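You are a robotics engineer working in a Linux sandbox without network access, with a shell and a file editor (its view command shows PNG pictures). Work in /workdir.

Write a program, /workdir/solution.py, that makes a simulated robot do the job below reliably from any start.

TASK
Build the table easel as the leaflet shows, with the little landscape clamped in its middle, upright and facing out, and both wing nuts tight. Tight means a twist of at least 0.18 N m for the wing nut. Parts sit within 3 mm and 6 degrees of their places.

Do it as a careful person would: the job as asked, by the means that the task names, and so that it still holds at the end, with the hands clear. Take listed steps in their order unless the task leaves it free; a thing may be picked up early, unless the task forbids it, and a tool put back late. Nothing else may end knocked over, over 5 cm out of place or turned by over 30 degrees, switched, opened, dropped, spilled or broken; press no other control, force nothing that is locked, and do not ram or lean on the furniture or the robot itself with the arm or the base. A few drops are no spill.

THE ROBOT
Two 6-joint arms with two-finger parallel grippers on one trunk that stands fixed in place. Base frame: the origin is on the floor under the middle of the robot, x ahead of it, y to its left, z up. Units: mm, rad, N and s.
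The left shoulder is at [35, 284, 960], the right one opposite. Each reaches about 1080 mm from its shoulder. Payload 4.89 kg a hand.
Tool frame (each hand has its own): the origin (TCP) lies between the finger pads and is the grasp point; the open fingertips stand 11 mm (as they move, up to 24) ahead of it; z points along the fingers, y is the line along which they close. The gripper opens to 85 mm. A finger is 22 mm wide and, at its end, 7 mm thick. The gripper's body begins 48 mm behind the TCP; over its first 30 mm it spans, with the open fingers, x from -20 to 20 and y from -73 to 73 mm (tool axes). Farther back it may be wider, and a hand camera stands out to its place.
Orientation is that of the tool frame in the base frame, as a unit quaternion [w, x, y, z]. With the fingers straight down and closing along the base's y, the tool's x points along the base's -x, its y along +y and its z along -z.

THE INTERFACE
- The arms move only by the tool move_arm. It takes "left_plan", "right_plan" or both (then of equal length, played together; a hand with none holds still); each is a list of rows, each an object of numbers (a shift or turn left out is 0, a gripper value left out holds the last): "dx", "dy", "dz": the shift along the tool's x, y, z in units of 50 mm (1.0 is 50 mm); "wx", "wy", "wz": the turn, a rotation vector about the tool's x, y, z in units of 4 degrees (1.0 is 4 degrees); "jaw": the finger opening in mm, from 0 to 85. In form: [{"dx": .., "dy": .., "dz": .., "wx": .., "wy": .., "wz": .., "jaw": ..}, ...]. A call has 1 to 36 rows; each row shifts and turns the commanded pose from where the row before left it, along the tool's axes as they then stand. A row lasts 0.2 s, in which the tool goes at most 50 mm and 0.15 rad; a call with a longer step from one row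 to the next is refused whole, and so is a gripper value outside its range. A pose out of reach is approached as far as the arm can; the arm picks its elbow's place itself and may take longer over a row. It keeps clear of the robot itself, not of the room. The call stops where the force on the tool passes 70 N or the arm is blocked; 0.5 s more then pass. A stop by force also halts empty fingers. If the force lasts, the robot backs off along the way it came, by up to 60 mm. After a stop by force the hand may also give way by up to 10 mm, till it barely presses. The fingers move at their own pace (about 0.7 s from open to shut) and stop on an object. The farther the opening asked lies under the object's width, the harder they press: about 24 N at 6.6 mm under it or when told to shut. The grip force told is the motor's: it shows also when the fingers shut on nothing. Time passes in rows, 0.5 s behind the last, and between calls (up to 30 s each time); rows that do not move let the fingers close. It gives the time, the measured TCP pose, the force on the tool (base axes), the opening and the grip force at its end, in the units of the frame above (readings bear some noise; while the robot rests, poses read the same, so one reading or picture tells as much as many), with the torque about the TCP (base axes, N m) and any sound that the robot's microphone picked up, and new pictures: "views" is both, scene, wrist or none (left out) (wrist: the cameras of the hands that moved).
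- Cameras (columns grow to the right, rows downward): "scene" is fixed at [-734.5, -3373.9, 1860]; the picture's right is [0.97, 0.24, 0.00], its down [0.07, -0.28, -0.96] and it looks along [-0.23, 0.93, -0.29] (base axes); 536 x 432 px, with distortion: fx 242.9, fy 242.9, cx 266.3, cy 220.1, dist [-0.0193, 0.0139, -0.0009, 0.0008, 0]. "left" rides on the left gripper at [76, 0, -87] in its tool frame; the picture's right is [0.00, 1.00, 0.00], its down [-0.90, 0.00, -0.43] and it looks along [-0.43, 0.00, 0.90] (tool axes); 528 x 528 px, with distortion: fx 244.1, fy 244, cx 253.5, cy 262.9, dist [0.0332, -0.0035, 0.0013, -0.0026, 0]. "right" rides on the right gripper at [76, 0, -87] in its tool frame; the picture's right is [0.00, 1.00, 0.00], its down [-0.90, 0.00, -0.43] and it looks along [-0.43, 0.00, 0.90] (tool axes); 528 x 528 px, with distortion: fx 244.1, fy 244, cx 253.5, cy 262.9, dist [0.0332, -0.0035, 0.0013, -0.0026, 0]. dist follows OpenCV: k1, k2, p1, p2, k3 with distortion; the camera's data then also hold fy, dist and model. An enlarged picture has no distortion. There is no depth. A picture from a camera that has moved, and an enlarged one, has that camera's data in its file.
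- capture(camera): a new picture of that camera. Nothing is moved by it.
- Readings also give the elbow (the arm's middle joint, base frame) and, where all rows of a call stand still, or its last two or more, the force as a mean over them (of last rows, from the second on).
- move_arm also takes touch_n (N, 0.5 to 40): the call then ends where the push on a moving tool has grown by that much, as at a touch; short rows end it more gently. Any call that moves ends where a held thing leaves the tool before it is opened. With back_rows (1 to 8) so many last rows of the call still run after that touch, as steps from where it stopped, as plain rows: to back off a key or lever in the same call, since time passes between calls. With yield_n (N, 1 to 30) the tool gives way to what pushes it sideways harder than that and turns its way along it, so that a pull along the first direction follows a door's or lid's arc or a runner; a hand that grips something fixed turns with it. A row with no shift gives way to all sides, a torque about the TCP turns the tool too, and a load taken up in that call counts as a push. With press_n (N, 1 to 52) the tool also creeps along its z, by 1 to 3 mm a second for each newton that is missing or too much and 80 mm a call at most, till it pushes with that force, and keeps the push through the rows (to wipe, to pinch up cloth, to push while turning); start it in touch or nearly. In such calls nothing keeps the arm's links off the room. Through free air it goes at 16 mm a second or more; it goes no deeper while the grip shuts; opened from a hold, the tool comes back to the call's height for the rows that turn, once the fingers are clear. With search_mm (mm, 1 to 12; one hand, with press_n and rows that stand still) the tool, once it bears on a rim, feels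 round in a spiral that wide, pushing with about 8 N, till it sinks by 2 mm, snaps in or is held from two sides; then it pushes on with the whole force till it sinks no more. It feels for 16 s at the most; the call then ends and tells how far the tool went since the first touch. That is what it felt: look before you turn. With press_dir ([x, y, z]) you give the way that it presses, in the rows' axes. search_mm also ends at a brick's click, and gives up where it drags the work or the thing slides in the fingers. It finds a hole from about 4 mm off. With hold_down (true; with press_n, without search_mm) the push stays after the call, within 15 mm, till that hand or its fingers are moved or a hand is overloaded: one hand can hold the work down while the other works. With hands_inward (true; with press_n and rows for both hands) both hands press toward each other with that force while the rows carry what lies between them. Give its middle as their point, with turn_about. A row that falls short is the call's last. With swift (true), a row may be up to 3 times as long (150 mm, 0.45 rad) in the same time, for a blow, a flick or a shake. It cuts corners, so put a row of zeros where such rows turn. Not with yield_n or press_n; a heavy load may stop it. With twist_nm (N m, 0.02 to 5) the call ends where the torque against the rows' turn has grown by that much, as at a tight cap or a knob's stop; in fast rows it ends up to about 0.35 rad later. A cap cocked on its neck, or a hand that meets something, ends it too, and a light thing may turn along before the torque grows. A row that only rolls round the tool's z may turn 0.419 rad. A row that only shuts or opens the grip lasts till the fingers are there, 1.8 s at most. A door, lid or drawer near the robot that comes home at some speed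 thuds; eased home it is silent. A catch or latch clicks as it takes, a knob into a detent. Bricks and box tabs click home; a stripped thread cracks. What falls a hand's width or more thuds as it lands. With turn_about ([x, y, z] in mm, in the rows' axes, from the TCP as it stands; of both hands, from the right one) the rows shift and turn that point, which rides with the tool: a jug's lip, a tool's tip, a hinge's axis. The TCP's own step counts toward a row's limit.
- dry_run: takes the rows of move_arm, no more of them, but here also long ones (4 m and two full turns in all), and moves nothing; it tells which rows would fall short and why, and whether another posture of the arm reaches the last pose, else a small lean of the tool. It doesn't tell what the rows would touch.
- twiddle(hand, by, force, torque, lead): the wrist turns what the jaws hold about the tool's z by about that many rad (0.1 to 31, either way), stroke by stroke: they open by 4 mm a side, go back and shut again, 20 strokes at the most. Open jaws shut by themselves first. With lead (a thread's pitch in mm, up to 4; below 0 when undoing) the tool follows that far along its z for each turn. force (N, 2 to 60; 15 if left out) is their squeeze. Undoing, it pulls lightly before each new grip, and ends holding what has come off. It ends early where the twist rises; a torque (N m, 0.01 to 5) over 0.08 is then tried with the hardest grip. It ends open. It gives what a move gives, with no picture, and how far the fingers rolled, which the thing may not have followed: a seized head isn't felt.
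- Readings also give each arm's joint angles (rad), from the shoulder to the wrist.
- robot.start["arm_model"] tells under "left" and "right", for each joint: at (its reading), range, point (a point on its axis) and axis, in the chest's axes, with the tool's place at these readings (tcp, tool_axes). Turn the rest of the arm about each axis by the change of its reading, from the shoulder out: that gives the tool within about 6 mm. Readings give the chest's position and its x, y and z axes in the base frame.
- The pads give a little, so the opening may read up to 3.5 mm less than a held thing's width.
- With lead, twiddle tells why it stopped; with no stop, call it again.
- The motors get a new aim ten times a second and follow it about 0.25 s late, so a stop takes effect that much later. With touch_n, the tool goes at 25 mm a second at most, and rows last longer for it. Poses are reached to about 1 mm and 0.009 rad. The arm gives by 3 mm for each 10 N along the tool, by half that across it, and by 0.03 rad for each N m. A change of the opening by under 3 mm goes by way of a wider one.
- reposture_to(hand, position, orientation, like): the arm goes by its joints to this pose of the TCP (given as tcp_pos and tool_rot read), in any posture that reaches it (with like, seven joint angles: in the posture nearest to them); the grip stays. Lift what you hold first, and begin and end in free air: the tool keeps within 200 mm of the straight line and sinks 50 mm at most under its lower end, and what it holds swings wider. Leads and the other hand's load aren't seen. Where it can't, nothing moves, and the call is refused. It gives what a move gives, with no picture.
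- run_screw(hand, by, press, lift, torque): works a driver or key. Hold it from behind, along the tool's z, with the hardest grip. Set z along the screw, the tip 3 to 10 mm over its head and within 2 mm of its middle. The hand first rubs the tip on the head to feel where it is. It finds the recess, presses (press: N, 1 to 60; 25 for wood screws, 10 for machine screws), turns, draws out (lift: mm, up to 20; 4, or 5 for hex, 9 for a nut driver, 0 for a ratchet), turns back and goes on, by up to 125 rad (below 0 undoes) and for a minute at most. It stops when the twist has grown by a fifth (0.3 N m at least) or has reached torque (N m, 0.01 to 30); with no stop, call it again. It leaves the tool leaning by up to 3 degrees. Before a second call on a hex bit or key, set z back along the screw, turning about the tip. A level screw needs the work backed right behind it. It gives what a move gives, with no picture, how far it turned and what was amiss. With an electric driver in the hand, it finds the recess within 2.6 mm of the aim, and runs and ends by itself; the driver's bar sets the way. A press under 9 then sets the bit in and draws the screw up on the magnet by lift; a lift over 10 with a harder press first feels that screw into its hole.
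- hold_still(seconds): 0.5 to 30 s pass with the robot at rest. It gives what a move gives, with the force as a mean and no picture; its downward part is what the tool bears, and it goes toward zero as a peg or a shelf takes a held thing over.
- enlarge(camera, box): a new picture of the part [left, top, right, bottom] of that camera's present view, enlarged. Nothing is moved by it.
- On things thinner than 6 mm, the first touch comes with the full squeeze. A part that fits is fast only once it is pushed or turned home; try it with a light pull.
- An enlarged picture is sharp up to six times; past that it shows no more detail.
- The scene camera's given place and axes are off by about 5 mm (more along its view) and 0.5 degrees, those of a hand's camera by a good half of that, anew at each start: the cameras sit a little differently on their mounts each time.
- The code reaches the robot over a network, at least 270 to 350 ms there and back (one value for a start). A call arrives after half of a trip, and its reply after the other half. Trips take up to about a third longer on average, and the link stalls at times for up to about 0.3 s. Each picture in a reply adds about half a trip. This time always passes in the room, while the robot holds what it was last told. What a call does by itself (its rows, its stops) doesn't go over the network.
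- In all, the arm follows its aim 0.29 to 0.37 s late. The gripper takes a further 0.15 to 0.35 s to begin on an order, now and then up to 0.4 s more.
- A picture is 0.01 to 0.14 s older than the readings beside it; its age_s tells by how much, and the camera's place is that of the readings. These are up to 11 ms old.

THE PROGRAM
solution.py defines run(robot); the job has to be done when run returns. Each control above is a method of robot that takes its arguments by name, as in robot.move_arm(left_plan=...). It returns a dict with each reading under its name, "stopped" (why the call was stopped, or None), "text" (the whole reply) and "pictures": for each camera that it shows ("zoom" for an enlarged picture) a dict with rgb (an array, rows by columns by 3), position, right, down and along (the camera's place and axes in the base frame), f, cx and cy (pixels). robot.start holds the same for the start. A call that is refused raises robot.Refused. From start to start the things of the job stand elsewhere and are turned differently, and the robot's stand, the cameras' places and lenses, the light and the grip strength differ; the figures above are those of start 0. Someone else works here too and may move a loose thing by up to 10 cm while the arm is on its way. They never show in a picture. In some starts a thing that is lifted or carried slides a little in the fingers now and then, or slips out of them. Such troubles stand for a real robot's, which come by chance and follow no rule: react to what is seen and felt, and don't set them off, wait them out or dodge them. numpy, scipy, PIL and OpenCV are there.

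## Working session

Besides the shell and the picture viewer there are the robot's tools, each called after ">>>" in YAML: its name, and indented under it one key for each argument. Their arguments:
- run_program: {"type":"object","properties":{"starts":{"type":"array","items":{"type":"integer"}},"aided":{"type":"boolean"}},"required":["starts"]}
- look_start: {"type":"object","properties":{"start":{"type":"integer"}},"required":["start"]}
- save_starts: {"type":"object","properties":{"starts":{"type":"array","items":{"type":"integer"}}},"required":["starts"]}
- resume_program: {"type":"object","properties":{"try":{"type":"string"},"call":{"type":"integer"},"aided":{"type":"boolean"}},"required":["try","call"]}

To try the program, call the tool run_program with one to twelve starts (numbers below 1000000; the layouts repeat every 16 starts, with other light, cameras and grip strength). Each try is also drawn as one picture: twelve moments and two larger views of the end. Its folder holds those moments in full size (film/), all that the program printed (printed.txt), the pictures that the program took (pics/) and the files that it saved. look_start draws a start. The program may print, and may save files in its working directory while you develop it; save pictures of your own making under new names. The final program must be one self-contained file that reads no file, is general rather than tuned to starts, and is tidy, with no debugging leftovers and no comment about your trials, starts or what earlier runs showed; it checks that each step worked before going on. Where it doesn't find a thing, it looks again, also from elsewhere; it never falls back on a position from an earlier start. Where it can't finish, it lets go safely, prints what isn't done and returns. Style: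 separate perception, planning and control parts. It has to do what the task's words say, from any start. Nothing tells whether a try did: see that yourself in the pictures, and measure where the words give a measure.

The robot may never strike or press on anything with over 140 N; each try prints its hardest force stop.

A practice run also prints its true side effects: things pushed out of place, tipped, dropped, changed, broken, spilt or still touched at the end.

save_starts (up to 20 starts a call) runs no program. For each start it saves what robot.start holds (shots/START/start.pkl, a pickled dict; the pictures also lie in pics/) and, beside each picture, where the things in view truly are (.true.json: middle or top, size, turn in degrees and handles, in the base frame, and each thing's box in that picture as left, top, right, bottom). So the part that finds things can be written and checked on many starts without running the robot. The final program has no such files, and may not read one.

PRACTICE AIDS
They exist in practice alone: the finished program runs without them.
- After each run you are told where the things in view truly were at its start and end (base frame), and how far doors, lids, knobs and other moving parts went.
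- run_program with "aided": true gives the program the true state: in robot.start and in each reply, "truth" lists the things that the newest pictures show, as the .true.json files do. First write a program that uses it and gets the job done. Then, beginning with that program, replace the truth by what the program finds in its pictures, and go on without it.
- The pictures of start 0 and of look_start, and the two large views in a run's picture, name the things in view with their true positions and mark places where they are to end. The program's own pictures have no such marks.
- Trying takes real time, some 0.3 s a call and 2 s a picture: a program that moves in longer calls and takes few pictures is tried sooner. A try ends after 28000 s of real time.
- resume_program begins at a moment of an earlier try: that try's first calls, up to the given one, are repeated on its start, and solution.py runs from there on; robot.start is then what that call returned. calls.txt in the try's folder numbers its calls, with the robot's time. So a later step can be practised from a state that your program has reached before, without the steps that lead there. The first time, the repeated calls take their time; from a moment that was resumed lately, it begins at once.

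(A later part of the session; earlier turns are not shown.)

```bash
cd /workdir; cat src/a_geometry.py src/b_kit.py src/e_planning.py
```

```text
import collections
import functools
import itertools
import math

import cv2
import numpy as np
from numpy.linalg import inv
from scipy import ndimage
from scipy.spatial import ConvexHull, cKDTree
from scipy.spatial.transform import Rotation

# ======================================================================================
# Geometry. Poses are 4 x 4 matrices, lengths are in mm, angles in degrees unless noted.
# ======================================================================================

UP = np.array([0.0, 0.0, 1.0])
DEG = math.pi / 180


def shift(x=0.0, y=0.0, z=0.0):
    pose = np.eye(4)
    pose[:3, 3] = x, y, z
    return pose


def raised(pose, height):
    return shift(z=height) @ pose


def twist_pose(twist):
    """Pose from a shift (mm) and a rotation vector (rad)."""
    pose = shift(*twist[:3])
    pose[:3, :3] = cv2.Rodrigues(np.asarray(twist[3:], float))[0]
    return pose


def pose_twist(pose):
    return np.r_[pose[:3, 3], Rotation.from_matrix(pose[:3, :3]).as_rotvec()]


def turn(axis, degrees):
    twist = np.zeros(6)
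    twist[3 + "xyz".index(axis)] = degrees * DEG
    return twist_pose(twist)


def apply(pose, points):
    return np.asarray(points, float) @ pose[:3, :3].T + pose[:3, 3]


def pose_from_axes(axes, origin):
    """Pose with these (slightly rounded) x, y and z axes."""
    u, _, vt = np.linalg.svd(np.array(axes, float).T)
    pose = shift(*origin)
    pose[:3, :3] = u @ vt
    return pose


def unit(v):
    return v / np.maximum(np.linalg.norm(v, axis=-1, keepdims=True), 1e-9)


def heading(pose):
    return math.atan2(pose[1, 0], pose[0, 0]) / DEG


def lean(pose):
    """Angle between the pose's z axis and the vertical."""
    return math.acos(np.clip(pose[2, 2], -1, 1)) / DEG


def pose_slant(tool):
    """Angle between the fingers and straight down."""
    return 180 - lean(tool)


def first(pair):
    return pair[0]


def gap_between(a, b):
    """Distance and angle between two poses."""
    twist = pose_twist(inv(a) @ b)
    return np.linalg.norm(twist[:3]), np.linalg.norm(twist[3:]) / DEG


def spread_out(points, count, worth=1.0):
    """The indices of some points that lie far apart, with a bias toward those of more worth."""
    chosen, apart = [], np.full(len(points), 1e4)
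    while len(chosen) < min(count, len(points)):
        chosen.append(np.argmax(apart * worth))
        apart = np.minimum(apart, np.linalg.norm(points - points[chosen[-1]], axis=1))
    return chosen


def box_corners(xs, ys, zs):
    return np.array(list(itertools.product(xs, ys, zs)), float)


def circle(centre, radius, count=16):
    a = (np.arange(count) + 0.5) * 2 * math.pi / count
    return np.c_[np.cos(a), np.sin(a), 0 * a] * radius + centre


class Solid:
    """A convex body, as the planes n . x + d <= 0."""

    def __init__(self, corners):
        self.corners = np.asarray(corners, float)
        self.planes = np.unique(ConvexHull(self.corners).equations.round(6), axis=0)

    def clearance(self, points):
        """A lower bound of each point's distance; below zero inside."""
        return (points @ self.planes[:, :3].T + self.planes[:, 3]).max(axis=-1)

    def hides(self, points, eye, margin):
        """Which lines of sight pass through the body, grown by the margin."""
        at_point = points @ self.planes[:, :3].T + self.planes[:, 3] - margin
        at_eye = self.planes[:, :3] @ eye + self.planes[:, 3] - margin
        with np.errstate(divide="ignore", invalid="ignore"):
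            crossing = at_point / (at_point - at_eye)
        enter = np.where(at_point > 0, np.where(at_eye > 0, 2.0, crossing), 0.0).max(axis=1)
        leave = np.where((at_point <= 0) & (at_eye > 0), crossing, 1.0).min(axis=1)
        return enter < leave


class Shape:
    """A thing's convex solids, and the edges and round outlines that show in pictures."""

    def __init__(self, spacing=3.0):
        self.spacing = spacing
        self.solids, self.rods = [], []
        self.points, self.tangents = np.zeros((0, 3)), np.zeros((0, 3))
        self.weights = np.zeros(0)
        self.corners = self.low = self.high = None

    def solid(self, corners):
        self.solids.append(Solid(corners))
        self.corners = np.vstack([solid.corners for solid in self.solids])
        self.low, self.high = self.corners.min(axis=0), self.corners.max(axis=0)

    def line(self, a, b, weight=1.0, spacing=None):
        a, b = np.array(a, float), np.array(b, float)
        count = max(1, round(np.linalg.norm(b - a) / (spacing or self.spacing)))
        along = (np.arange(count)[:, None] + 1) / (count + 1)
        self.points = np.vstack([self.points, a + along * (b - a)])
        self.tangents = np.vstack([self.tangents, np.tile(unit(b - a), (count, 1))])
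        self.weights = np.r_[self.weights, np.full(count, weight)]

    def loop(self, corners, weight=1.0, spacing=None):
        for a, b in zip(corners, np.roll(corners, -1, axis=0)):
            self.line(a, b, weight, spacing)

    def tube(self, first, second, weight=1.0):
        """The edges of a prism or frustum between two like polygons."""
        self.loop(first, weight)
        self.loop(second, weight)
        for a, b in zip(first, second):
            self.line(a, b, weight)

    def rod(self, a, b, radius, count):
        """The outline of a cylinder, which depends on where it is seen from."""
        a, b = np.array(a, float), np.array(b, float)
        along = (np.arange(count)[:, None] + 0.5) / count
        self.rods.append((a + along * (b - a), unit(b - a), radius))

    def outline(self, eye):
        """Edge points, tangents and weights that the shape itself leaves in view."""
        points, tangents, weights = [self.points], [self.tangents], [self.weights]
        for centres, axis, radius in self.rods:
            side = unit(np.cross(axis, centres - eye)) * radius
            points += [centres + side, centres - side]
            tangents.append(np.tile(axis, (2 * len(centres), 1)))
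            weights.append(np.ones(2 * len(centres)))
        points, tangents, weights = map(np.concatenate, (points, tangents, weights))
        seen = ~self.hides(points, eye, -0.3)
        return points[seen], tangents[seen], weights[seen]

    def hides(self, points, eye, margin):
        hidden = np.zeros(len(points), bool)
        for solid in self.solids:
            hidden |= solid.hides(points, eye, margin)
        return hidden


# ======================================================================================
# The kit. Each part's frame has x along its length, y to the easel's back, z up and its
# origin under its middle. Seats are the parts' places in the frame of the base.
# ======================================================================================

POST_X = 55.0            # mortises, holes and studs lie this far from the middle
BASE_TOP = 42.0
MORTISE_FLOOR = 6.0
SHOULDER = 245.0         # heights along an upright, from its foot
STUD_TIP = 267.0
PIN_TOP = 55.5
LEDGE_HOLE_Y, LEDGE_TOP, GROOVE_FLOOR = 8.5, 30.0, 16.0
LIP = (-26.4, -19.8)
CLAMP_HOLE_Y, CLAMP_GROOVE, CLAMP_TOP = 10.5, 7.0, 24.0
CANVAS_Y, CANVAS_TOP, CANVAS_LENGTH, CANVAS_DEPTH = -19.6, 130.0, 180.0, 16.0
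HOLDER_FLOOR, HOLDER_TOP = 6.0, 20.0
RAIL_TOP = 14.0
HUB = 15.0
WINGSPAN = 39.0
THREAD_PITCH = 1.0


def rectangle(x, y, z, length, width):
    return np.array([[x + i * length / 2, y + j * width / 2, z] for i, j in ((-1, -1), (1, -1), (1, 1), (-1, 1))])


def section(profile, x):
    return np.array([[x, y, z] for y, z in profile], float)


def block_shape(length, width, height, across=3.0):
    """A block whose edges across its width have a spacing of their own."""
    shape = Shape()
    low, high = rectangle(0, 0, 0.3, length, width), rectangle(0, 0, height, length, width)
    for k in range(4):
        shape.line(low[k], high[k])
        for face in low, high:
            shape.line(face[k - 1], face[k], spacing=None if k % 2 else across)
    shape.solid(np.vstack([low, high]))
    return shape


def base_shape():
    shape = Shape()
    profile = [(-89.8, 1.0), (-89.8, 16.2), (-35.6, 41.6), (35.6, 41.6), (89.8, 16.2), (89.8, 1.0)]
    for side in (-1, 1):
        inner, outer = section(profile, side * 78.3), section(profile, side * 103.9)
        shape.solid(np.vstack([inner, outer]))
        shape.loop(inner)
        shape.loop(outer)
        for corner in (0, 1, 4, 5):
            shape.line(inner[corner], outer[corner])
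        shape.loop(rectangle(side * POST_X, 0, BASE_TOP, 20.6, 14.5), spacing=1.5)
        for z in (1.0, BASE_TOP):
            shape.line((-78, side * 20, z), (78, side * 20, z))
    shape.solid(box_corners((-78.3, 78.3), (-20, 20), (1.0, BASE_TOP)))
    return shape


def upright_shape():
    shape = Shape(4.0)
    foot, neck = rectangle(0, 0, 0, 20, 13.9), rectangle(0, 0, SHOULDER - 8.2, 20, 13.9)
    top = rectangle(0, 0, SHOULDER - 0.2, 14.5, 8.7)
    shape.loop(foot, spacing=1.2)
    shape.loop(top, spacing=1.2)
    for low, middle, high in zip(foot, neck, top):
        shape.line(low, middle)
        shape.line(middle, high, spacing=1.2)
    shape.solid(np.vstack([foot, neck, top]))
    shape.rod((0, 0, SHOULDER + 1), (0, 0, STUD_TIP - 1.5), 2.85, 14)
    shape.loop(circle((0, 0, STUD_TIP - 0.3), 2.4, 12))
    shape.solid(np.vstack([circle((0, 0, z), 2.7, 8) for z in (SHOULDER, STUD_TIP - 0.5)]))
    for side in (-1, 1):
        shape.rod((side * 10.5, 0, PIN_TOP - 3), (side * 15, 0, PIN_TOP - 3), 2.95, 5)
    return shape


def grooved_shape(length, height, groove, floor, hole_y):
    """A bar with two holes and a groove, which opens upward if its floor is the higher half's."""
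    shape = Shape()
    rim, back = (height, 0.5) if floor > height / 2 else (0.5, height)
    front, rear = groove
    profile = [(-26.4, back), (-26.4, rim), (front, rim), (front, floor),
               (rear, floor), (rear, rim), (26.4, rim), (26.4, back)]
    ends = (-length / 2, length / 2)
    shape.tube(section(profile, ends[0]), section(profile, ends[1]))
    for ys, z in (((-26.4, front), rim), ((-26.4, 26.4), floor), ((rear, 26.4), rim)):
        shape.solid(box_corners(ends, ys, (back, z)))
    for side, z in itertools.product((-1, 1), (0.5, height)):
        shape.loop(rectangle(side * POST_X, hole_y, z, 21.4, 15.0), spacing=1.5)
    return shape


def rail_shape():
    shape = block_shape(149.7, 23.8, RAIL_TOP)
    for side, z in itertools.product((-1, 1), (0.3, RAIL_TOP)):
        shape.loop(circle((side * POST_X, 0, z), 4.2))
    return shape


def stud_shape():
    """What shows of an upright above the rail, about the point where it comes out."""
    shape, tip = Shape(), STUD_TIP - SHOULDER - RAIL_TOP
    shape.rod((0, 0, 0.5), (0, 0, tip - 1.5), 2.9, 10)
    shape.loop(circle((0, 0, tip), 1.95, 24))
    shape.loop(circle((0, 0, tip - 1.0), 2.9, 24), 0.6)
    shape.solid(np.vstack([circle((0, 0, z), 1.9, 8) for z in (0.0, tip - 0.5)]))
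    return shape


def nut_shape():
    shape = Shape(1.5)
    shape.solid(np.vstack([circle((0, 0, z), 7.45) for z in (0.5, 10.8)]))
    shape.rod((0, 0, 1), (0, 0, 10), 7.45, 5)
    for z, radius, count in ((0.7, 7.45, 20), (10.8, 7.2, 20), (10.8, 3.45, 12)):
        shape.loop(circle((0, 0, z), radius, count))
    wing = [(7.2, 4.2), (12.0, 5.7), (19.4, 13.0), (17.6, 18.9), (12.1, 18.9), (4.9, 10.8)]
    for side in (-1, 1):
        faces = [np.array([[side * x, y, z] for x, z in wing]) for y in (-1.6, 1.6)]
        shape.solid(np.vstack(faces))
        for face, k in itertools.product(faces, range(5)):
            shape.line(face[k], face[k + 1])
        for k in (2, 3, 4):
            shape.line(faces[0][k], faces[1][k])
    return shape


def holder_shape():
    shape = Shape()
    for side in (-1, 1):
        low, high = (rectangle(0, side * 17.5, z, 90, 17) for z in (0.5, HOLDER_TOP))
        shape.tube(low, high)
        shape.solid(np.vstack([low, high]))
    return shape


def leaflet_shape():
    shape = Shape(8.0)
    profile = [(-95, 0), (46, 265), (96, 0)]
    left, right = section(profile, -210), section(profile, 210)
    shape.solid(np.vstack([left, right]))
    shape.loop([left[0], right[0], right[1], left[1]])
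    return shape


SHAPES = {
    "base": base_shape(),
    "upright": upright_shape(),
    "ledge": grooved_shape(199.8, LEDGE_TOP, (LIP[1], -2.4), GROOVE_FLOOR, LEDGE_HOLE_Y),
    "canvas": block_shape(179.4, 15.9, CANVAS_TOP - 0.5, 1.2),
    "clamp": grooved_shape(149.8, CLAMP_TOP, (-18.5, 0.3), CLAMP_GROOVE, CLAMP_HOLE_Y),
    "rail": rail_shape(),
    "stud": stud_shape(),
    "nut": nut_shape(),
    "holder": holder_shape(),
    "leaflet": leaflet_shape(),
}

LEDGE_Z = MORTISE_FLOOR + PIN_TOP
CANVAS_Z = LEDGE_Z + GROOVE_FLOOR
RAIL_Z = MORTISE_FLOOR + SHOULDER
STUD_Z = MORTISE_FLOOR + STUD_TIP
SEATS = {
    "upright": [shift(side * POST_X, 0, MORTISE_FLOOR) for side in (-1, 1)],
    "ledge": [shift(0, -LEDGE_HOLE_Y, LEDGE_Z)],
    "canvas": [shift(0, CANVAS_Y, CANVAS_Z)],
    "clamp": [shift(0, -CLAMP_HOLE_Y, CANVAS_Z + CANVAS_TOP - CLAMP_GROOVE)],
    "rail": [shift(0, 0, RAIL_Z)],
    "nut": [shift(side * POST_X, 0, RAIL_Z + RAIL_TOP) for side in (-1, 1)],
}


def resting(kind, turned):
    """The pose in which a part, turned so, rests on the table about a point under its middle."""
    corners = apply(turned, SHAPES[kind].corners)
    return shift(*-(corners.min(axis=0) + corners.max(axis=0))[:2] / 2, -corners[:, 2].min()) @ turned


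def bar_rests(kind, rolls):
    """A bar rolled over by these angles, and standing on either end."""
    return [resting(kind, turned) for turned in [turn("x", roll) for roll in rolls] + [turn("y", 90), turn("y", -90)]]


# How each thing may rest on the table: as it should, and toppled.
RESTS = {kind: [np.eye(4)] for kind in SHAPES}
RESTS["upright"] = [shift(0, SHOULDER / 2, 7) @ turn("x", 90)]
RESTS["canvas"] += [shift(z=HOLDER_FLOOR), shift(z=HOLDER_TOP)]
TOPPLED = collections.defaultdict(list, {
    "ledge": bar_rests("ledge", (180, 90, -90)),
    "canvas": bar_rests("canvas", (180, 90, -90)),
    "clamp": bar_rests("clamp", (180, 90, -90)),
    "rail": bar_rests("rail", (90,)),
    "nut": [resting("nut", turn("x", tilt) @ turn("z", roll)) for tilt, roll in ((90, 16.5), (90, -16.5), (126, 0))],
})
ONE_SIDED = ("upright", "ledge", "canvas", "clamp")


def nearest_rest(kind, pose):
    return max(RESTS[kind] + TOPPLED[kind], key=lambda rest: rest[2, :3] @ pose[2, :3])


def is_propped(kind, pose):
    """Whether a part in this pose has one end clearly off the table."""
    tilt = lean(pose @ inv(nearest_rest(kind, pose)))
    return tilt * DEG * np.ptp(SHAPES[kind].corners, axis=0).max() > 7.0


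def settled(kind, pose, table=0.0):
    """The pose in which a part comes to rest on the table when it is let go in this one."""
    rest = nearest_rest(kind, pose)
    frame = pose @ inv(rest)
    return shift(*frame[:2, 3], table) @ turn("z", heading(frame)) @ rest


# ======================================================================================
< truncated lines 402-421 >
...hain((82, 0, -100), (82, 0, -100), 1, 22), chain((45, 0, -117), (62, 0, -109), 2, 11)]
    for side in (-1, 1):
        spheres.append(chain((-7.5, side * (pad + 3.5), tip - 3.7), (7.5, side * (pad + 3.5), tip - 3.7), 4, 3.7))
        for x in (-1, 1):
            spheres += [chain((5 * x, side * (pad + 7), tip - 15), (5 * x, side * (pad + 7), tip - 35), 3, 7),
                        chain((6 * x, side * (pad + 23), tip - 47), (6 * x, side * 58, tip - 98), 5, 10),
                        chain((11 * x, side * (pad + 9), tip - 45), (11 * x, side * 15, -75), 3, 9)]
    return np.vstack(spheres)


@functools.lru_cache(maxsize=None)
def shape_spheres(shape):
    """Points all over a part, as spheres of no size."""
    points = np.vstack([shape.corners, shape.points])
    _, picked = np.unique(np.rint(points / 14), axis=0, return_index=True)
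    return np.c_[points[picked], np.zeros(len(picked))]


def carried(poses, spheres):
    """Spheres given in a moving frame, at each of its poses."""
    centres = np.einsum("nij,kj->nki", poses[:, :3, :3], spheres[:, :3]) + poses[:, None, :3, 3]
    return np.concatenate([centres, np.broadcast_to(spheres[:, 3:], centres.shape[:2] + (1,))], axis=2)


def sphere_gaps(a, b):
    """For each step, the least gap between two sets of spheres."""
    p, q = a[..., :3], b[..., :3].swapaxes(1, 2)
    squares = (p * p).sum(axis=2, keepdims=True) + (q * q).sum(axis=1, keepdims=True) - 2 * p @ q
    return ((np.sqrt(np.abs(squares)) - b[:, None, :, 3]).min(axis=2) - a[..., 3]).min(axis=1)


class Kinematics:
    """One six-joint arm, in the posture with its elbow up and its wrist outward."""

    def __init__(self, model, chest):
        points, axes = np.array(model["point"]) + chest, np.array(model["axis"])
        across = axes[1]
        self.foot, self.side = points[0], np.sign(axes[0][2])
        self.upper = np.linalg.norm(np.cross(points[3] - points[1], across))
        self.fore = np.linalg.norm(np.cross(points[4] - points[3], across))
        self.offset = abs((points[5] - points[0]) @ across)
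        self.link = abs((points[6] - points[5]) @ axes[5])
        self.hand = abs((np.array(model["tcp"]) + chest - points[5]) @ axes[6])
        self.limits = np.delete(np.array(model["range"]), 2, axis=0) + (0.04, -0.04)
        self.limits[2] = 0.22, 2.76
        self.limits[4] = 0.45, 2.48

    def forward(self, joints):
        """Tool poses and the spheres of the links, for a batch of joint angles."""
        q = np.atleast_2d(joints).T[:, :, None]
        out = np.hstack([np.cos(q[0]), np.sin(self.side * q[0]), 0 * q[0]])
        inward = self.side * np.cross(UP, out)
        elbow = self.foot + self.upper * (np.sin(q[1]) * out + np.cos(q[1]) * UP)
        start = elbow + self.fore * (np.sin(q[1] + q[2]) * out + np.cos(q[1] + q[2]) * UP)
        pitch = q[1] + q[2] - q[3]
        link = np.cos(pitch) * out - np.sin(pitch) * UP
        z = -(np.cos(pitch) * UP + np.sin(pitch) * out) * np.sin(q[4]) + inward * np.cos(q[4])
        x = -link * np.cos(q[5]) - np.cross(z, link) * np.sin(self.side * q[5])
        second = start + self.offset * inward
        third = second + self.link * link
        poses = np.tile(np.eye(4), (len(z), 1, 1))
        poses[:, :3] = np.stack([x, np.cross(z, x), z, third + self.hand * z], axis=2)
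        foot = self.foot + 0 * out
        trunk = np.hstack([chain(foot - 130 * UP, foot, 3, 68),
                           chain(foot + 138 * inward, elbow + 138 * inward, 7, 60),
                           chain(elbow, elbow + 70 * inward, 2, 62)])
        wrist = np.hstack([chain(start - 15 * inward, second, 4, 46), chain(second - 20 * link, third, 4, 46),
                           chain(third - 20 * z, third + 35 * z, 2, 45)])
        return poses, trunk, chain(elbow, start, 9, 46), wrist

    def tool(self, joints):
        return self.forward(joints)[0][0]

    def spheres(self, joints):
        """The whole arm, roughly, with its hand and camera."""
        poses, *links = self.forward(joints)
        hand = np.vstack([chain((0, 0, -20), (0, 0, -140), 3, 70), (82, 0, -100, 25)])
        return np.vstack([link[0] for link in links] + [carried(poses, hand)[0]])

    def solve(self, pose):
        """The joint angles for a tool pose, or None where it is out of reach."""
        x, z = pose[:3, 0], pose[:3, 2]
        third = pose[:3, 3] - self.hand * z - self.foot
        radius = math.hypot(third[0], third[1])
        if radius < self.offset + 25:
            return None
        bearing = math.atan2(third[1], third[0]) - self.side * math.asin(self.offset / radius)
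        out = np.array([math.cos(bearing), math.sin(bearing), 0.0])
        swing = math.acos(np.clip(self.side * (out[0] * z[1] - out[1] * z[0]), -1, 1))
        pitch = math.atan2(-z @ out, -z[2])
        link = math.cos(pitch) * out - math.sin(pitch) * UP
        ahead, high = (third - self.link * link) @ out, (third - self.link * link)[2]
        bend = (ahead ** 2 + high ** 2 - self.upper ** 2 - self.fore ** 2) / (2 * self.upper * self.fore)
        if abs(bend) > 1:
            return None
        elbow = math.acos(bend)
        shoulder = math.atan2(ahead, high) - math.atan2(self.fore * math.sin(elbow), self.upper + self.fore * bend)
        roll = self.side * math.atan2(pose[:3, 1] @ link, -x @ link)
        joints = np.array([self.side * bearing, shoulder, elbow, shoulder + elbow - pitch, swing, roll])
        return joints if ((joints >= self.limits[:, 0]) & (joints <= self.limits[:, 1])).all() else None

    def trace(self, poses):
        """Joint angles for a row of close tool poses, as far as the arm can follow them."""
        joints = []
        for pose in poses:
            solved = self.solve(pose)
            if solved is None or joints and np.abs(solved - joints[-1]).max() > 0.5:
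                break
            joints.append(solved)
        return np.array(joints)


def between(a, b, step, angle):
    """Poses from a to b, both included, at most a step (mm) and an angle (degrees) apart."""
    twist = pose_twist(inv(a) @ b)
    count = max(1, math.ceil(np.linalg.norm(twist[:3]) / step), math.ceil(np.linalg.norm(twist[3:]) / DEG / angle))
    return [a @ twist_pose(twist * k / count) for k in range(count + 1)]


def through(poses, step, angle):
    """Poses along straight moves through these poses."""
    return poses[:1] + [pose for a, b in zip(poses, poses[1:]) for pose in between(a, b, step, angle)[1:]]


class Planner:
    """Clearances and routes for one arm, among the things of the scene and the other arm."""

    STAND = Solid(box_corners((-140, 160), (-530, 530), (745, 797)))
    MAST = chain((-40, 0, 820), (-40, 0, 1560), 12, 60)
    MARGIN = 22.0
    FOLDED = (-0.2, 1.6, 1.4, math.pi / 2)
    PARKED = np.array([-0.5, -0.3, 1.1, 0.8, math.pi / 2, 0.0])
    SWEEP = np.array([1, 1, 0.6, 0.5, 0.4, 0.2])    # about how far the hand goes with each joint, in m

    def __init__(self, hand, other, scene):
        self.hand, self.other, self.scene = hand, other, scene
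        self.arm = hand.arm
        self.bumps = np.zeros((0, 6))    # joint angles at which the arm has met something unknown

    def own_spheres(self, jaw=None):
        """The hand as it is, with its load, and as it will be once its fingers have gone to this opening."""
        hand = self.hand
        spheres = [hand_spheres(opening) for opening in {round(hand.opening), round(jaw or hand.opening)}]
        if hand.load:
            spheres.append(carried(hand.held[None], shape_spheres(hand.load.shape))[0])
        return np.vstack(spheres)

    def clearance(self, joints, spheres, ignore=(), other_aside=False):
        """The least gap at each set of joint angles, with these spheres (tool frame) for the hand."""
        poses, trunk, forearm, wrist = self.arm.forward(joints)
        hand = carried(poses, spheres)
        moving = np.hstack([hand, wrist, forearm])
        whole = np.hstack([moving, trunk[:, 3:]])
        other = self.other.arm.spheres(self.PARKED if other_aside else self.other.joints)
        reach = (np.linalg.norm(moving[..., :2] - self.arm.foot[:2], axis=2) + moving[..., 3]).max(axis=1)
        from_bumps = np.abs(np.atleast_2d(joints)[:, None] - self.bumps) @ self.SWEEP * 1000
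        return np.min([self.scene.gaps(moving, ignore).min(axis=1),
                       from_bumps.min(axis=1, initial=math.inf) - 150,
                       (self.scene.elbowroom if self.scene.wall is None else math.inf) - reach,
                       (self.STAND.clearance(moving[..., :3]) - moving[..., 3]).min(axis=1) - 8,
                       (self.STAND.clearance(forearm[..., :3]) - forearm[..., 3]).min(axis=1) - 36,
                       sphere_gaps(whole, self.MAST[None]),
                       sphere_gaps(whole, other[None]) - 35,
                       sphere_gaps(hand, np.hstack([trunk, forearm[:, :-1]])) - 30,
                       sphere_gaps(wrist, trunk) - 20], axis=0)

    def lowest(self, joints, opening):
        """The height of the lowest point of the hand and wrist."""
        poses, _, _, wrist = self.arm.forward(joints)
        spheres = np.hstack([carried(poses, hand_spheres(opening)), wrist])
        return (spheres[..., 2] - spheres[..., 3]).min()

    def exits(self, pose, room):
        """Ways out from a tool pose that close in on nothing, as (length, joint angles), shortest first.

        They lead back along the fingers or not, then up, and inward too where the reach demands it.
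        """
        inward = unit((self.arm.foot - pose[:3, 3]) * (1, 1, 0))
        exits = {}
        for back, share in itertools.product((0, 72), (0.0, 0.3, 0.8)):
            corner = pose @ shift(z=-back)
            path = [pose @ shift(z=-step) for step in range(0, back, 12)]
            path += [shift(*(height * (UP + share * inward))) @ corner for height in range(0, 372, 12)]
            joints = self.arm.trace(path)
            if len(joints):
                gaps = room(joints)
                clear = np.logical_and.accumulate(gaps >= min(gaps[0] - 2.0, self.MARGIN)).sum()
                for steps in (0, 4, 9, 15, 22, 30):
                    if back // 12 + steps < clear:
                        exits.setdefault(back + 12 * steps, joints[:back // 12 + steps + 1])
        return sorted(exits.items(), key=first)

    def route(self, goal, jaw=None):
        """Joint angles along a clear way from where the arm is to a tool pose, or None."""
        room = functools.partial(self.clearance, spheres=self.own_spheres(jaw))
        starts = self.exits(self.hand.aim, room) or [(0, self.hand.joints[None])]
        ends = self.exits(goal, room)
        if not ends or room(ends[0][1][0])[0] < -2.0:
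            return None
        for (_, out), (_, back) in sorted(itertools.product(starts, ends), key=lambda pair: pair[0][0] + pair[1][0]):
            way = self.extended(out, back[-1], room)
            if way is not None:
                return np.vstack([way, back[-2::-1]])
        return self.detour([way for _, way in starts], [way for _, way in ends], room)

    def extended(self, way, joints, room):
        """A way, led on to these joint angles, or None if that is not passable."""
        link = np.linspace(way[-1], joints, 2 + int(np.abs((joints - way[-1]) * self.SWEEP).max() / 0.02))
        return np.vstack([way[:-1], link]) if self.passable(link, room) else None

    def detour(self, starts, ends, room):
        """A route by way of scattered postures, the nearest first: ways grow from both ends till two meet."""
        random = np.random.default_rng(0)
        a, b = starts[0][0], ends[0][0]
        folded = np.r_[(a[0] + b[0]) / 2, self.FOLDED, (a[5] + b[5]) / 2]
        stops = random.dirichlet((0.6, 0.6, 0.6), 700) @ np.array([a, b, folded]) + random.normal(0, 0.25, (700, 6))
        stops = np.clip(stops, *self.arm.limits.T)
        level = self.arm.forward(np.vstack([a, b, stops]))[0][:, 2, 2]
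        stops = stops[level[2:] < level[:2].max() + 0.2]
        stops = stops[room(stops) > self.MARGIN + 10]
        for stop in sorted(stops, key=lambda stop: self.apart(a, stop) + self.apart(stop, b))[::2]:
            grown = []
            for ways in starts, ends:
                nearest = sorted(ways, key=lambda way: self.apart(way[-1], stop))[:2]
                longer = (self.extended(way, stop, room) for way in nearest)
                way = next((way for way in longer if way is not None), None)
                if way is not None:
                    ways.append(way)
                    grown.append(way)
            if len(grown) == 2:
                return self.shortened(np.vstack([grown[0], grown[1][-2::-1]]), room)
        return None

    def shortened(self, way, room):
        """A way with its needless bends cut off."""
        for share in (0.1, 0.25, 0.4, 0.55):
            start = int(share * len(way))
            for end in range(int(0.9 * len(way)), start + 4, -max(3, len(way) // 8)):
                cut = self.extended(way[:start + 1], way[end], room)
                if cut is not None:
                    way = np.vstack([cut, way[end + 1:]])
                    break
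        return way

    def passable(self, joints, room):
        """Whether a way keeps the margin. Near its ends it may have less, but must not close in."""
        points = self.arm.forward(joints)[0][:, :3, 3]
        needed = np.full(len(joints), self.MARGIN)
        for point, gap in zip(points[[0, -1]], room(joints[[0, -1]])):
            needed = np.minimum(needed, gap - 2.0 + 0.15 * np.maximum(np.linalg.norm(points - point, axis=1) - 40, 0))
        return all((room(joints[k::4]) >= needed[k::4]).all() for k in (0, 2, 1, 3) if k < len(joints))

    def view_pose(self, target, bearing, slant, distance):
        """A tool pose whose camera sees the target from this bearing, slanted from the vertical."""
        frame = turn("z", bearing) @ POINTING_DOWN @ turn("y", -max(0.0, slant - 20))
        way = apply(turn("z", bearing) @ turn("y", slant), UP)
        return shift(*(target + distance * way - apply(frame, self.hand.mount.camera[:3, 3]))) @ frame

    def view_poses(self, target, distances, slants, bearings=range(0, 360, 30)):
        """The clear ones of these view poses, as (tool pose, joint angles)."""
        poses = [self.view_pose(target, *spot) for spot in itertools.product(bearings, slants, distances)]
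        solved = [(pose, q) for pose, q in ((pose, self.arm.solve(pose)) for pose in poses) if q is not None]
        if not solved:
            return []
        gaps = self.clearance([q for _, q in solved], self.own_spheres(), other_aside=True)
        return [pair for pair, gap in zip(solved, gaps) if gap > self.MARGIN]

    def apart(self, a, b):
        """A measure of how far the arm has to move between two sets of joint angles."""
        return float(np.abs(a - b) @ self.SWEEP)

    def travel(self, joints):
        return self.apart(self.hand.joints, joints)
```

```bash
cd /workdir; head -25 src/e_planning.py; cat src/f_grips.py
```

```text
# ======================================================================================
# Planning, part 1: the arms' kinematics, clearances and routes.
# ======================================================================================

POINTING_DOWN = np.diag([1.0, -1.0, -1.0, 1.0])


def chain(a, b, count, radius):
    """Spheres (x, y, z, radius) from a to b, for one pair of points or a batch of them."""
    a, b = np.asarray(a, float), np.asarray(b, float)
    centres = np.stack([a + (b - a) * k for k in np.linspace(0, 1, count)], axis=-2)
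    return np.concatenate([centres, np.full(centres.shape[:-1] + (1,), float(radius))], axis=-1)


@functools.lru_cache(maxsize=64)
def hand_spheres(opening):
    """The gripper and its camera as spheres in the tool frame."""
    tip, pad = fingertip_reach(opening), opening / 2
    spheres = [chain((0, 0, -120), (0, 0, -180), 4, 41), chain((0, -20, -67), (0, 20, -67), 3, 21),
               chain((0, -20, -90), (0, 20, -90), 3, 26), chain((-46, 0, -95), (-46, 0, -110), 2, 17),
               chain((82, 0, -100), (82, 0, -100), 1, 22), chain((45, 0, -117), (62, 0, -109), 2, 11)]
    for side in (-1, 1):
        spheres.append(chain((-7.5, side * (pad + 3.5), tip - 3.7), (7.5, side * (pad + 3.5), tip - 3.7), 4, 3.7))


# ======================================================================================
# Planning, part 2: grips, and which hand takes a part where.
# ======================================================================================

# A grip's pose is the tool's in the part's frame; its tip is how the part turns as the fingers shut.
Grip = collections.namedtuple("Grip", "pose width opening cost mounts tip", defaults=[np.eye(4)])
# A carry takes a part to a goal on the table, or into a seat.
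Carry = collections.namedtuple("Carry", "cost planner grip goal seat", defaults=[None, None])
# A flip takes a part that rests one way by one of its grips, and releases it turned another way.
Flip = collections.namedtuple("Flip", "rest grips release")

STANDOFF = 45.0    # how far back along its fingers a hand stands before and after a grip
LIFT = 40.0        # how far a part is lifted straight up before it is carried
MOST_SLANT = 67.0  # degrees by which a hand may lean when it is close to the table
SNUG = -1.0        # clearances are understated near edges; at need, this much will do beside the easel's own parts

# How high over its seat each part must be to be clear of the easel, and from where it leaves that in view.
ENTRY = {"upright": BASE_TOP - MORTISE_FLOOR, "ledge": STUD_Z - LEDGE_Z, "canvas": LEDGE_TOP - GROOVE_FLOOR,
         "clamp": STUD_Z - SEATS["clamp"][0][2, 3], "rail": STUD_Z - RAIL_Z, "nut": STUD_Z - RAIL_Z - RAIL_TOP}
VIEWPOINT = {"ledge": (0, -60, 14), "canvas": (0, -36, 26), "clamp": (0, -42, 14), "rail": (0, -24, 14),
             "nut": (0, 0, 36)}
HOVER = collections.defaultdict(lambda: 5.0, canvas=16.0)    # how far over that height it is lined up with its seat
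SLIDERS = ("ledge", "clamp")    # the parts that go down over the uprights' shoulders
STROKE = 300       # degrees through which a hand must be free to roll over a nut


def grips_from_above(frame, width, plays, offsets, tilts, cost=0.0, best_tilt=0, flips=(0, 180), mounts=True):
    """Grips that close along the frame's y, with the fingertips down to the frame's origin."""
    grips = []
    for flip, tilt, offset, play in itertools.product(flips, tilts, offsets, plays):
        height = 6 * math.cos(tilt * DEG) + 10 * abs(math.sin(tilt * DEG))
        pose = (frame @ shift(offset, 0, height) @ turn("z", flip) @ POINTING_DOWN @ turn("y", tilt)
                @ shift(z=6 - fingertip_reach(width)))
        price = cost + abs(tilt - best_tilt) / 12 + abs(offset) / 15 + (plays[0] - play) / 10
        grips.append(Grip(pose, width, width + play, price, mounts))
    return grips


def upright_grips():
    """Slanted grips on a lying upright, with the camera toward its foot; the steepest near its top."""
    frame = shift(0, -5, 88) @ turn("x", -90) @ turn("z", 90)
    return (grips_from_above(frame, 20, (16, 8), (0, -25, -50), (45, 35, 25, 52), best_tilt=45, flips=(0,))
            + grips_from_above(frame, 20, (16, 8), (-94,), (58, 65), -3.0, best_tilt=45, flips=(0,)))


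def canvas_grips(depth, tilts, cost):
    """Grips on the canvas's top edge that leave one of its ends in the camera's view."""
    return [grip for yaw in (0, 180) for offsets, more in (((0, 20, 40), (0, 15)), ((-20, -40), ())) for grip in
            grips_from_above(turn("z", yaw) @ shift(z=CANVAS_TOP - depth), CANVAS_DEPTH, (16,), offsets, more + tilts,
                             cost, flips=(0,))]


def nut_grips():
    """Grips on a nut's hub, roughly along its wings, and on the tips of its wings."""
    hub, tips = shift(z=1.8), shift(z=7) @ turn("z", 90)
    return (grips_from_above(hub, HUB, (16, 10), (0,), (0,))
            + grips_from_above(hub, HUB, (16, 10), (0,), (-12, 12, -25, 25), mounts=False)
            + grips_from_above(tips, WINGSPAN, (14,), (0,), (0, -12, 12, -25, 25), 2.0, mounts=False))


GRIPS = {
    "upright": upright_grips(),
    "ledge": grips_from_above(shift(0, sum(LIP) / 2, GROOVE_FLOOR + 2), LIP[1] - LIP[0], (5.5,), (0,), (0,))
    + grips_from_above(shift(z=5), 53, (14, 8), (0, -25, 25), (0, -20, 20, -40, 40), mounts=False),
    "canvas": canvas_grips(36, (-15, -30, 30), 0.0) + canvas_grips(26, (-15, -30, 30, -45, 45), 2.0),
    "clamp": grips_from_above(shift(z=5), 53, (14, 8), (0, -12, 12), (0, -12, 12, -30, 30)),
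    "rail": grips_from_above(shift(z=2), 24, (16, 8), (0, -12, 12), (0, -15, 15, -30, 30)),
    "nut": nut_grips(),
}


def rim_grips(skews, depths):
    """Grips all round the canvas's rim. Skew ones get at it where it lies low, and tip it up as they shut."""
    spots = []
    for quarter in range(4):
        length, height = np.roll((CANVAS_LENGTH, CANVAS_TOP), quarter)
        edge = shift(z=CANVAS_TOP / 2) @ turn("y", 90 * quarter) @ shift(z=height / 2)
        spots += [(edge @ shift(share * (length / 2 - 14)), abs(share)) for share in (-1, -0.5, 0, 0.5, 1)]
        spots.append((edge @ shift(length / 2) @ turn("y", 45) @ shift(z=-6), 1.0))
    grips = []
    for (spot, cost), side, skew, depth, flip in itertools.product(spots, (0, 180), skews, depths, (0, 180)):
        sine, cosine, pointing = math.sin(skew * DEG), math.cos(skew * DEG), turn("z", flip) @ POINTING_DOWN
        width, spot = (CANVAS_DEPTH + depth * sine) / cosine, spot @ turn("z", side)
        closing = (spot @ shift(y=-CANVAS_DEPTH / 2) @ turn("x", -skew)
                   @ shift(0, width / 2, fingertip_reach(width) - depth) @ pointing)
        shut = spot @ shift(z=fingertip_reach(CANVAS_DEPTH) - (depth + depth * cosine + width * sine) / 2) @ pointing
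        if skew or not side:
            price = cost + skew / 10 + 30 / depth
            grips.append(Grip(shut, CANVAS_DEPTH, round(width + 8), price, False, closing @ inv(shut)))
    return grips


def dip(thing, grip):
    """How far a hand must rise before a thing that its grip tips up hangs free."""
    return (thing.corners - apply(thing.pose @ grip.tip, thing.shape.corners))[:, 2].max()


def grabs(kind, rest):
    """Any grips on a part that lies low on the table. They serve only to bring it out of a tight place."""
    grips = rim_grips((0, 24), (20,)) if kind == "canvas" else []
    for yaw in range(0, 180, 30):
        lying = turn("z", yaw) @ rest
        length, width, height = np.ptp(apply(lying, SHAPES[kind].corners), axis=0)
        if max(width, height) < 60:
            offsets = (0,) if kind == "nut" else length * np.array([-0.38, -0.13, 0.13, 0.38])
            grips += grips_from_above(inv(lying) @ shift(z=1.8), width, (8,), offsets, (0, -25, 25, -50, 50), 5.0,
                                      mounts=False)
    return grips


def leaning_grips(frame, width, offsets, slants):
    """Grips with the hand leaning toward the frame's -x, and its camera on either side."""
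    return [grip for flip, sign in ((0, 1), (180, -1)) for grip in
            grips_from_above(frame, width, (9,), offsets, sign * np.array(slants), flips=(flip,), mounts=False)]


def flip_by(rest, grips, release):
    """A flip by those of the grips that leave the hand over the table when it lets go."""
    return Flip(rest, [grip for grip in grips if pose_slant(release @ grip.pose) < MOST_SLANT - 1], release)


def nut_flips():
    """A toppled nut is pinched at its wing tips, and let go on its side or so that it falls onto its foot."""
    flips = []
    for rest, tilt in itertools.product(TOPPLED["nut"], (15, 28, 90)):
        release = resting("nut", turn("x", tilt - lean(rest)) @ rest)
        frame = inv(rest) @ shift(0, apply(rest, (0, 0, 14.5))[1], 0.3) @ turn("z", 90)
        grips = leaning_grips(frame, WINGSPAN - 1, (3,), (0, 12, 24, 35, 48, 60))
        if tilt < lean(rest) - 10:
            flips.append(flip_by(rest, grips, raised(release, 2)))
    return flips


def bar_flips(kind):
    """A toppled bar is stood on its end, and from there laid down the right way up."""
    flips = []
    for rest, yaw in itertools.product(RESTS[kind] + TOPPLED[kind][:-2], (0, 180)):
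        lying = turn("z", yaw) @ rest
        on_end = resting(kind, turn("y", 90) @ lying)
        width = np.ptp(apply(lying, SHAPES[kind].corners)[:, 1])
        grips = leaning_grips(inv(lying) @ shift(z=3), width, (-20, -45), (30, 40, 50, 60))
        flips.append(Flip(on_end, grips, lying) if rest is RESTS[kind][0] else Flip(lying, grips, on_end))
    return flips


def canvas_flips():
    """A fallen canvas is stood on whichever edge it can be, and from there turned by quarters till it is upright."""
    upright, (inverted, *flat, left, right) = RESTS["canvas"][0], TOPPLED["canvas"]
    lying, standing = rim_grips((0, 12, 24, 34, 44, 54, 60), (20, 12, 7)), rim_grips((0,), (32, 20))
    steps = [(rest, lying, release) for rest in flat for release in (upright, left, right, inverted)]
    steps += [step for end in (left, right) for step in ((inverted, standing, end), (end, standing, upright))]
    return [flip_by(*step) for step in steps]


FLIPS = {"nut": nut_flips(), "canvas": canvas_flips(), **{kind: bar_flips(kind) for kind in ("ledge", "clamp", "rail")}}


def flips_from(kind, pose):
    """The ways to turn a part on from this pose; none if it is the right way up."""
    return [flip for flip in FLIPS.get(kind, ()) if nearest_rest(kind, flip.rest) is nearest_rest(kind, pose)]


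def corner_first(kind, side, tilt, inset, depth):
    """A part over its mortise or groove, tilted (1 is the most) toward its front and toward a side (-1, 0 or 1).

    The lowest corner of its foot lies by the inset within its place, and by the depth under the rim.
    """
    x, y = (10, 7) if kind == "upright" else (CANVAS_LENGTH / 2, CANVAS_DEPTH / 2)
    return (shift(side * (x - inset), inset - y, ENTRY[kind] - depth)
            @ turn("x", 11 * tilt) @ turn("y", 8 * tilt * side) @ shift(-x * side, y, 0))


def entry_stages(kind, seat):
    """A part's poses relative to its seat: where it is looked at, where it hovers, and on until it has entered.

    Some parts fit too closely to be aimed. One corner dips in as far as it goes and slides against the walls,
    and there the part straightens.
    """
    dipping = ((1, 3.5, 2.0), (1, -1.7, 3.2), (0.45, -1.7, 4.0), (0.17, -1.3, 6.5))
    if kind == "upright":
        stages = ((1, 3.5, -14), (1, 3.5, -2), *dipping, (0, -0.7, 12))
        return [corner_first(kind, np.sign(seat[0, 3] * seat[0, 0]), *stage) for stage in stages]
    viewpoint = raised(shift(*VIEWPOINT[kind]), ENTRY[kind])
    if kind == "canvas":
        stages = ((1, 3.5, -HOVER[kind]), *dipping, (0, -0.3, 9))
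        return [viewpoint] + [shift(y=-0.7) @ corner_first(kind, 0, *stage) for stage in stages]
    depth = STUD_TIP - SHOULDER + 11 if kind in SLIDERS else 6
    return [viewpoint, shift(z=ENTRY[kind] + HOVER[kind]), shift(z=ENTRY[kind] - depth)]


def turned_seats(kind, seat):
    """The poses of a part that come to the same thing in its seat."""
    yaws = {"upright": (0, 180), "rail": (0, 180), "nut": range(0, 360, 30)}.get(kind, (0,))
    return [seat @ turn("z", yaw) for yaw in yaws]


class Chooser:
    """Weighs the ways in which the hands could bring a part to its seat."""

    def __init__(self, scene, planners):
        self.scene, self.planners = scene, planners

    def path_cost(self, planner, poses, opening, ignore, least=2.0):
        """The cost of straight moves through these tool poses: less for more room and an easier posture."""
        path = through(poses, 9.0, 4.0)
        joints = planner.arm.trace(path)
        if len(joints) < len(path):
            return math.inf
        room = planner.clearance(joints, hand_spheres(opening), ignore + ["table"], other_aside=True).min()
        if room < least or planner.lowest(joints, opening) < self.scene.table - 0.5:
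            return math.inf
        slack = np.minimum(joints - planner.arm.limits[:, 0], planner.arm.limits[:, 1] - joints).min()
        return 4 * ramp(room, 14.0, 2.0) ** 2 + 5 * max(2.0 - room, 0.0) + 3 * ramp(slack, 0.25, 0.0)

    def pick_cost(self, planner, thing, pose, grip):
        """The cost of taking the thing up from a pose, or of setting it down there."""
        taking = pose is thing.pose
        tool = (pose @ grip.tip if taking else pose) @ grip.pose
        lopsided = abs(tool[2, 1]) > 0.1 and thing.kind != "canvas"
        if pose_slant(tool) > MOST_SLANT or lopsided or planner.arm.solve(tool) is None:
            return math.inf
        cost = self.path_cost(planner, [tool @ shift(z=-STANDOFF), tool], grip.opening, [thing])
        if cost < math.inf:
            lifted = raised(tool, LIFT + (dip(thing, grip) if taking else 0))
            cost += self.path_cost(planner, [tool, lifted], grip.width, [thing]) / 3
        return cost + grip.cost

    def mount_cost(self, planner, thing, seat, grip):
        """The cost of bringing the thing down into its seat and of letting go there."""
        goal = self.scene.base.pose @ seat
        tool = goal @ grip.pose
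        if not grip.mounts or planner.arm.solve(tool) is None:
            return math.inf
        stages = entry_stages(thing.kind, seat)
        poses = [goal @ stage @ grip.pose for stage in stages[:2] + stages[-1:]] + [tool]
        if thing.kind == "nut":
            stroke = poses[:1] + [tool @ turn("z", angle) for angle in np.linspace(0, STROKE, 4)]
            return self.path_cost(planner, stroke, 60.0, [thing] + self.scene.easel())
        cost = self.path_cost(planner, poses, grip.width, [thing], SNUG)
        if cost < math.inf:
            cost += self.retreat(planner, thing, tool, grip.opening)[0] / 2
        return cost

    def has_room(self, planner, tools):
        """Whether an arm keeps off the things around the easel at these tool poses."""
        joints = [solved for solved in map(planner.arm.solve, tools) if solved is not None]
        spheres, ignore = hand_spheres(round(planner.hand.opening)), self.scene.easel() + ["table"]
        return not joints or planner.clearance(joints, spheres, ignore).min() > SNUG - 5.0

    def retreat(self, planner, thing, tool, opening):
        """The cost and the end of an open hand's way off a thing: back along its fingers, or else straight up."""
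        ends = (0.0, tool @ shift(z=-STANDOFF)), (4.0, raised(tool, STANDOFF))
        return min(((cost + self.path_cost(planner, [tool, end], opening, [thing], SNUG), end) for cost, end in ends),
                   key=first)

    def hand_cost(self, planner):
        return 0.0 if planner.hand.calibrated else 3.0

    def mountings(self, thing, seat, holds=None):
        """For each (planner, grip) pair that can mount the thing, its cheapest way."""
        ways = []
        for planner, grip in holds or itertools.product(self.planners, GRIPS[thing.kind]):
            cost, turned = min(((self.mount_cost(planner, thing, turned, grip), turned)
                                for turned in turned_seats(thing.kind, seat)), key=first)
            if cost < math.inf:
                ways.append(Carry(cost + self.hand_cost(planner), planner, grip, seat=turned))
        return ways

    def best_pick(self, thing, pose, ways, bound=math.inf):
        """The cheapest of these ways for a thing at a pose, if one costs less than the bound. Or None."""
        best = None
        for way in sorted(ways, key=lambda way: way.cost + way.grip.cost):
            if way.cost + way.grip.cost >= bound:
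                break
            cost = way.cost + self.pick_cost(way.planner, thing, pose, way.grip)
            if cost < bound:
                best, bound = way._replace(cost=cost), cost
        return best

    def free_places(self, thing, rest, count):
        """Other poses on the table that leave room around the thing, as unlike each other as can be."""
        scene, points = self.scene, shape_spheres(thing.shape)[::2]
        turns = np.array([turn("z", yaw) @ rest for yaw in range(0, 360, 10)])
        places = np.vstack([shift(*spot) @ turns for spot in scene.spots(thing)])
        places = places[scene.supports(thing, places)]
        if thing.pose is not None:
            places = places[np.abs((places - thing.pose) * (120, 120, 120, 1)).max(axis=(1, 2)) > 30]
        rooms = np.concatenate([scene.gaps(carried(some, points), [thing, "table"]).min(axis=1)
                                for some in np.array_split(places, 1 + len(places) // 500)])
        places, rooms = places[rooms > 14], np.minimum(rooms[rooms > 14], 45)
        marks = carried(places, np.c_[np.eye(3) * 120, np.zeros(3)]).reshape(-1, 12)
        return list(places[spread_out(marks, count, rooms)])

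    def relay(self, thing, ways, picks, release):
        """A move of the thing, by one of the picks, to a free place from where one of the ways leads on. Or None."""
        drops = [pick._replace(cost=pick.cost - pick.grip.cost) for pick in picks]
        best = None
        for place in self.free_places(thing, release, 70) if picks else ():
            risk = max(self.scene.overhang(apply(place, thing.shape.corners)).max(), 0) / 8
            bound = best.cost - risk if best else math.inf
            onward = self.best_pick(thing, settled(thing.kind, place, self.scene.table), ways, bound - picks[0].cost)
            way = onward and self.best_pick(thing, place, drops, bound - onward.cost)
            if way:
                best = way._replace(cost=way.cost + onward.cost + risk, goal=place)
        return best

    def picks(self, thing, grips):
        """The cheapest few ways to take a thing up."""
        picks = [Carry(self.pick_cost(planner, thing, thing.pose, grip) + self.hand_cost(planner), planner, grip)
                 for planner, grip in itertools.product(self.planners, grips)]
        return sorted((pick for pick in picks if pick.cost < math.inf), key=first)[:8]

    def righting(self, thing, ways):
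        """The cheapest carry that turns a toppled thing the right way up, or halfway there. Or None."""
        carries = [self.relay(thing, self.sequels(thing.kind, release, ways), self.picks(thing, grips), release)
                   for _, grips, release in flips_from(thing.kind, thing.pose)]
        return min(filter(None, carries), key=first, default=None)

    def sequels(self, kind, release, ways):
        """What can follow when a part is let go so: a flip, or else these ways into a seat or a move on the table."""
        flips = flips_from(kind, release)
        grips = [grip for flip in flips for grip in flip.grips] or GRIPS[kind]
        cost = 8.0 + (lean(release) / 15 if kind == "canvas" else 0.0)
        moves = [Carry(cost, planner, grip) for planner in self.planners for grip in grips]
        return moves if flips else moves + ways

    def choose(self, thing, ways):
        """The next carry of a thing, or None."""
        if not ways:
            return None
        carry = self.righting(thing, ways) if flips_from(thing.kind, thing.pose) else self.forwarding(thing, ways)
        return carry or self.relay(thing, self.sequels(thing.kind, thing.rest, ways),
                                   self.picks(thing, grabs(thing.kind, thing.rest)), thing.rest)

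    def forwarding(self, thing, ways):
        """The cheapest carry of a thing: into a seat by one of these ways, or else to a better place. Or None."""
        direct = self.best_pick(thing, thing.pose, ways)
        if direct is None or direct.cost > min(way.cost + way.grip.cost for way in ways) + 8:
            relay = self.relay(thing, ways, self.picks(thing, GRIPS[thing.kind]), thing.rest)
            if relay and (direct is None or relay.cost + 4 < direct.cost):
                return relay
        return direct

    def next_carry(self, kind):
        """Which loose part of a kind to take next and how, so that all of them get mounted most easily."""
        loose = [thing for thing in self.scene.of_kind(kind) if thing.seat is None]
        ways = [self.mountings(loose[0], seat) for seat in self.scene.open_seats(kind)]
        plans = [[(thing, self.choose(thing, way)) for thing, way in zip(order, ways)]
                 for order in itertools.permutations(loose)]

        def cost(step):
            return 100.0 if step[1] is None else step[1].cost + 4 * (step[1].seat is None)

        return min(min(plans, key=lambda plan: sum(map(cost, plan))), key=cost)

    def onward(self, planner, may_mount):
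        """Where to take the thing that a hand holds: into a seat, or else onto the table. Or None."""
        thing, grip = planner.hand.load, planner.hand.hold
        seats = self.scene.open_seats(thing.kind)
        ways = [way for seat in seats if may_mount for way in self.mountings(thing, seat, [(planner, grip)])]
        if ways:
            return min(ways, key=first)
        ways = [way for seat in seats for way in self.mountings(thing, seat)]
        relay = self.relay(thing, ways, [Carry(0.0, planner, grip)], thing.rest)
        drops = (Carry(self.pick_cost(planner, thing, place, grip), planner, grip, place)
                 for place in self.free_places(thing, thing.rest, 150))
        return relay or next((drop for drop in drops if drop.cost < math.inf), None)
```

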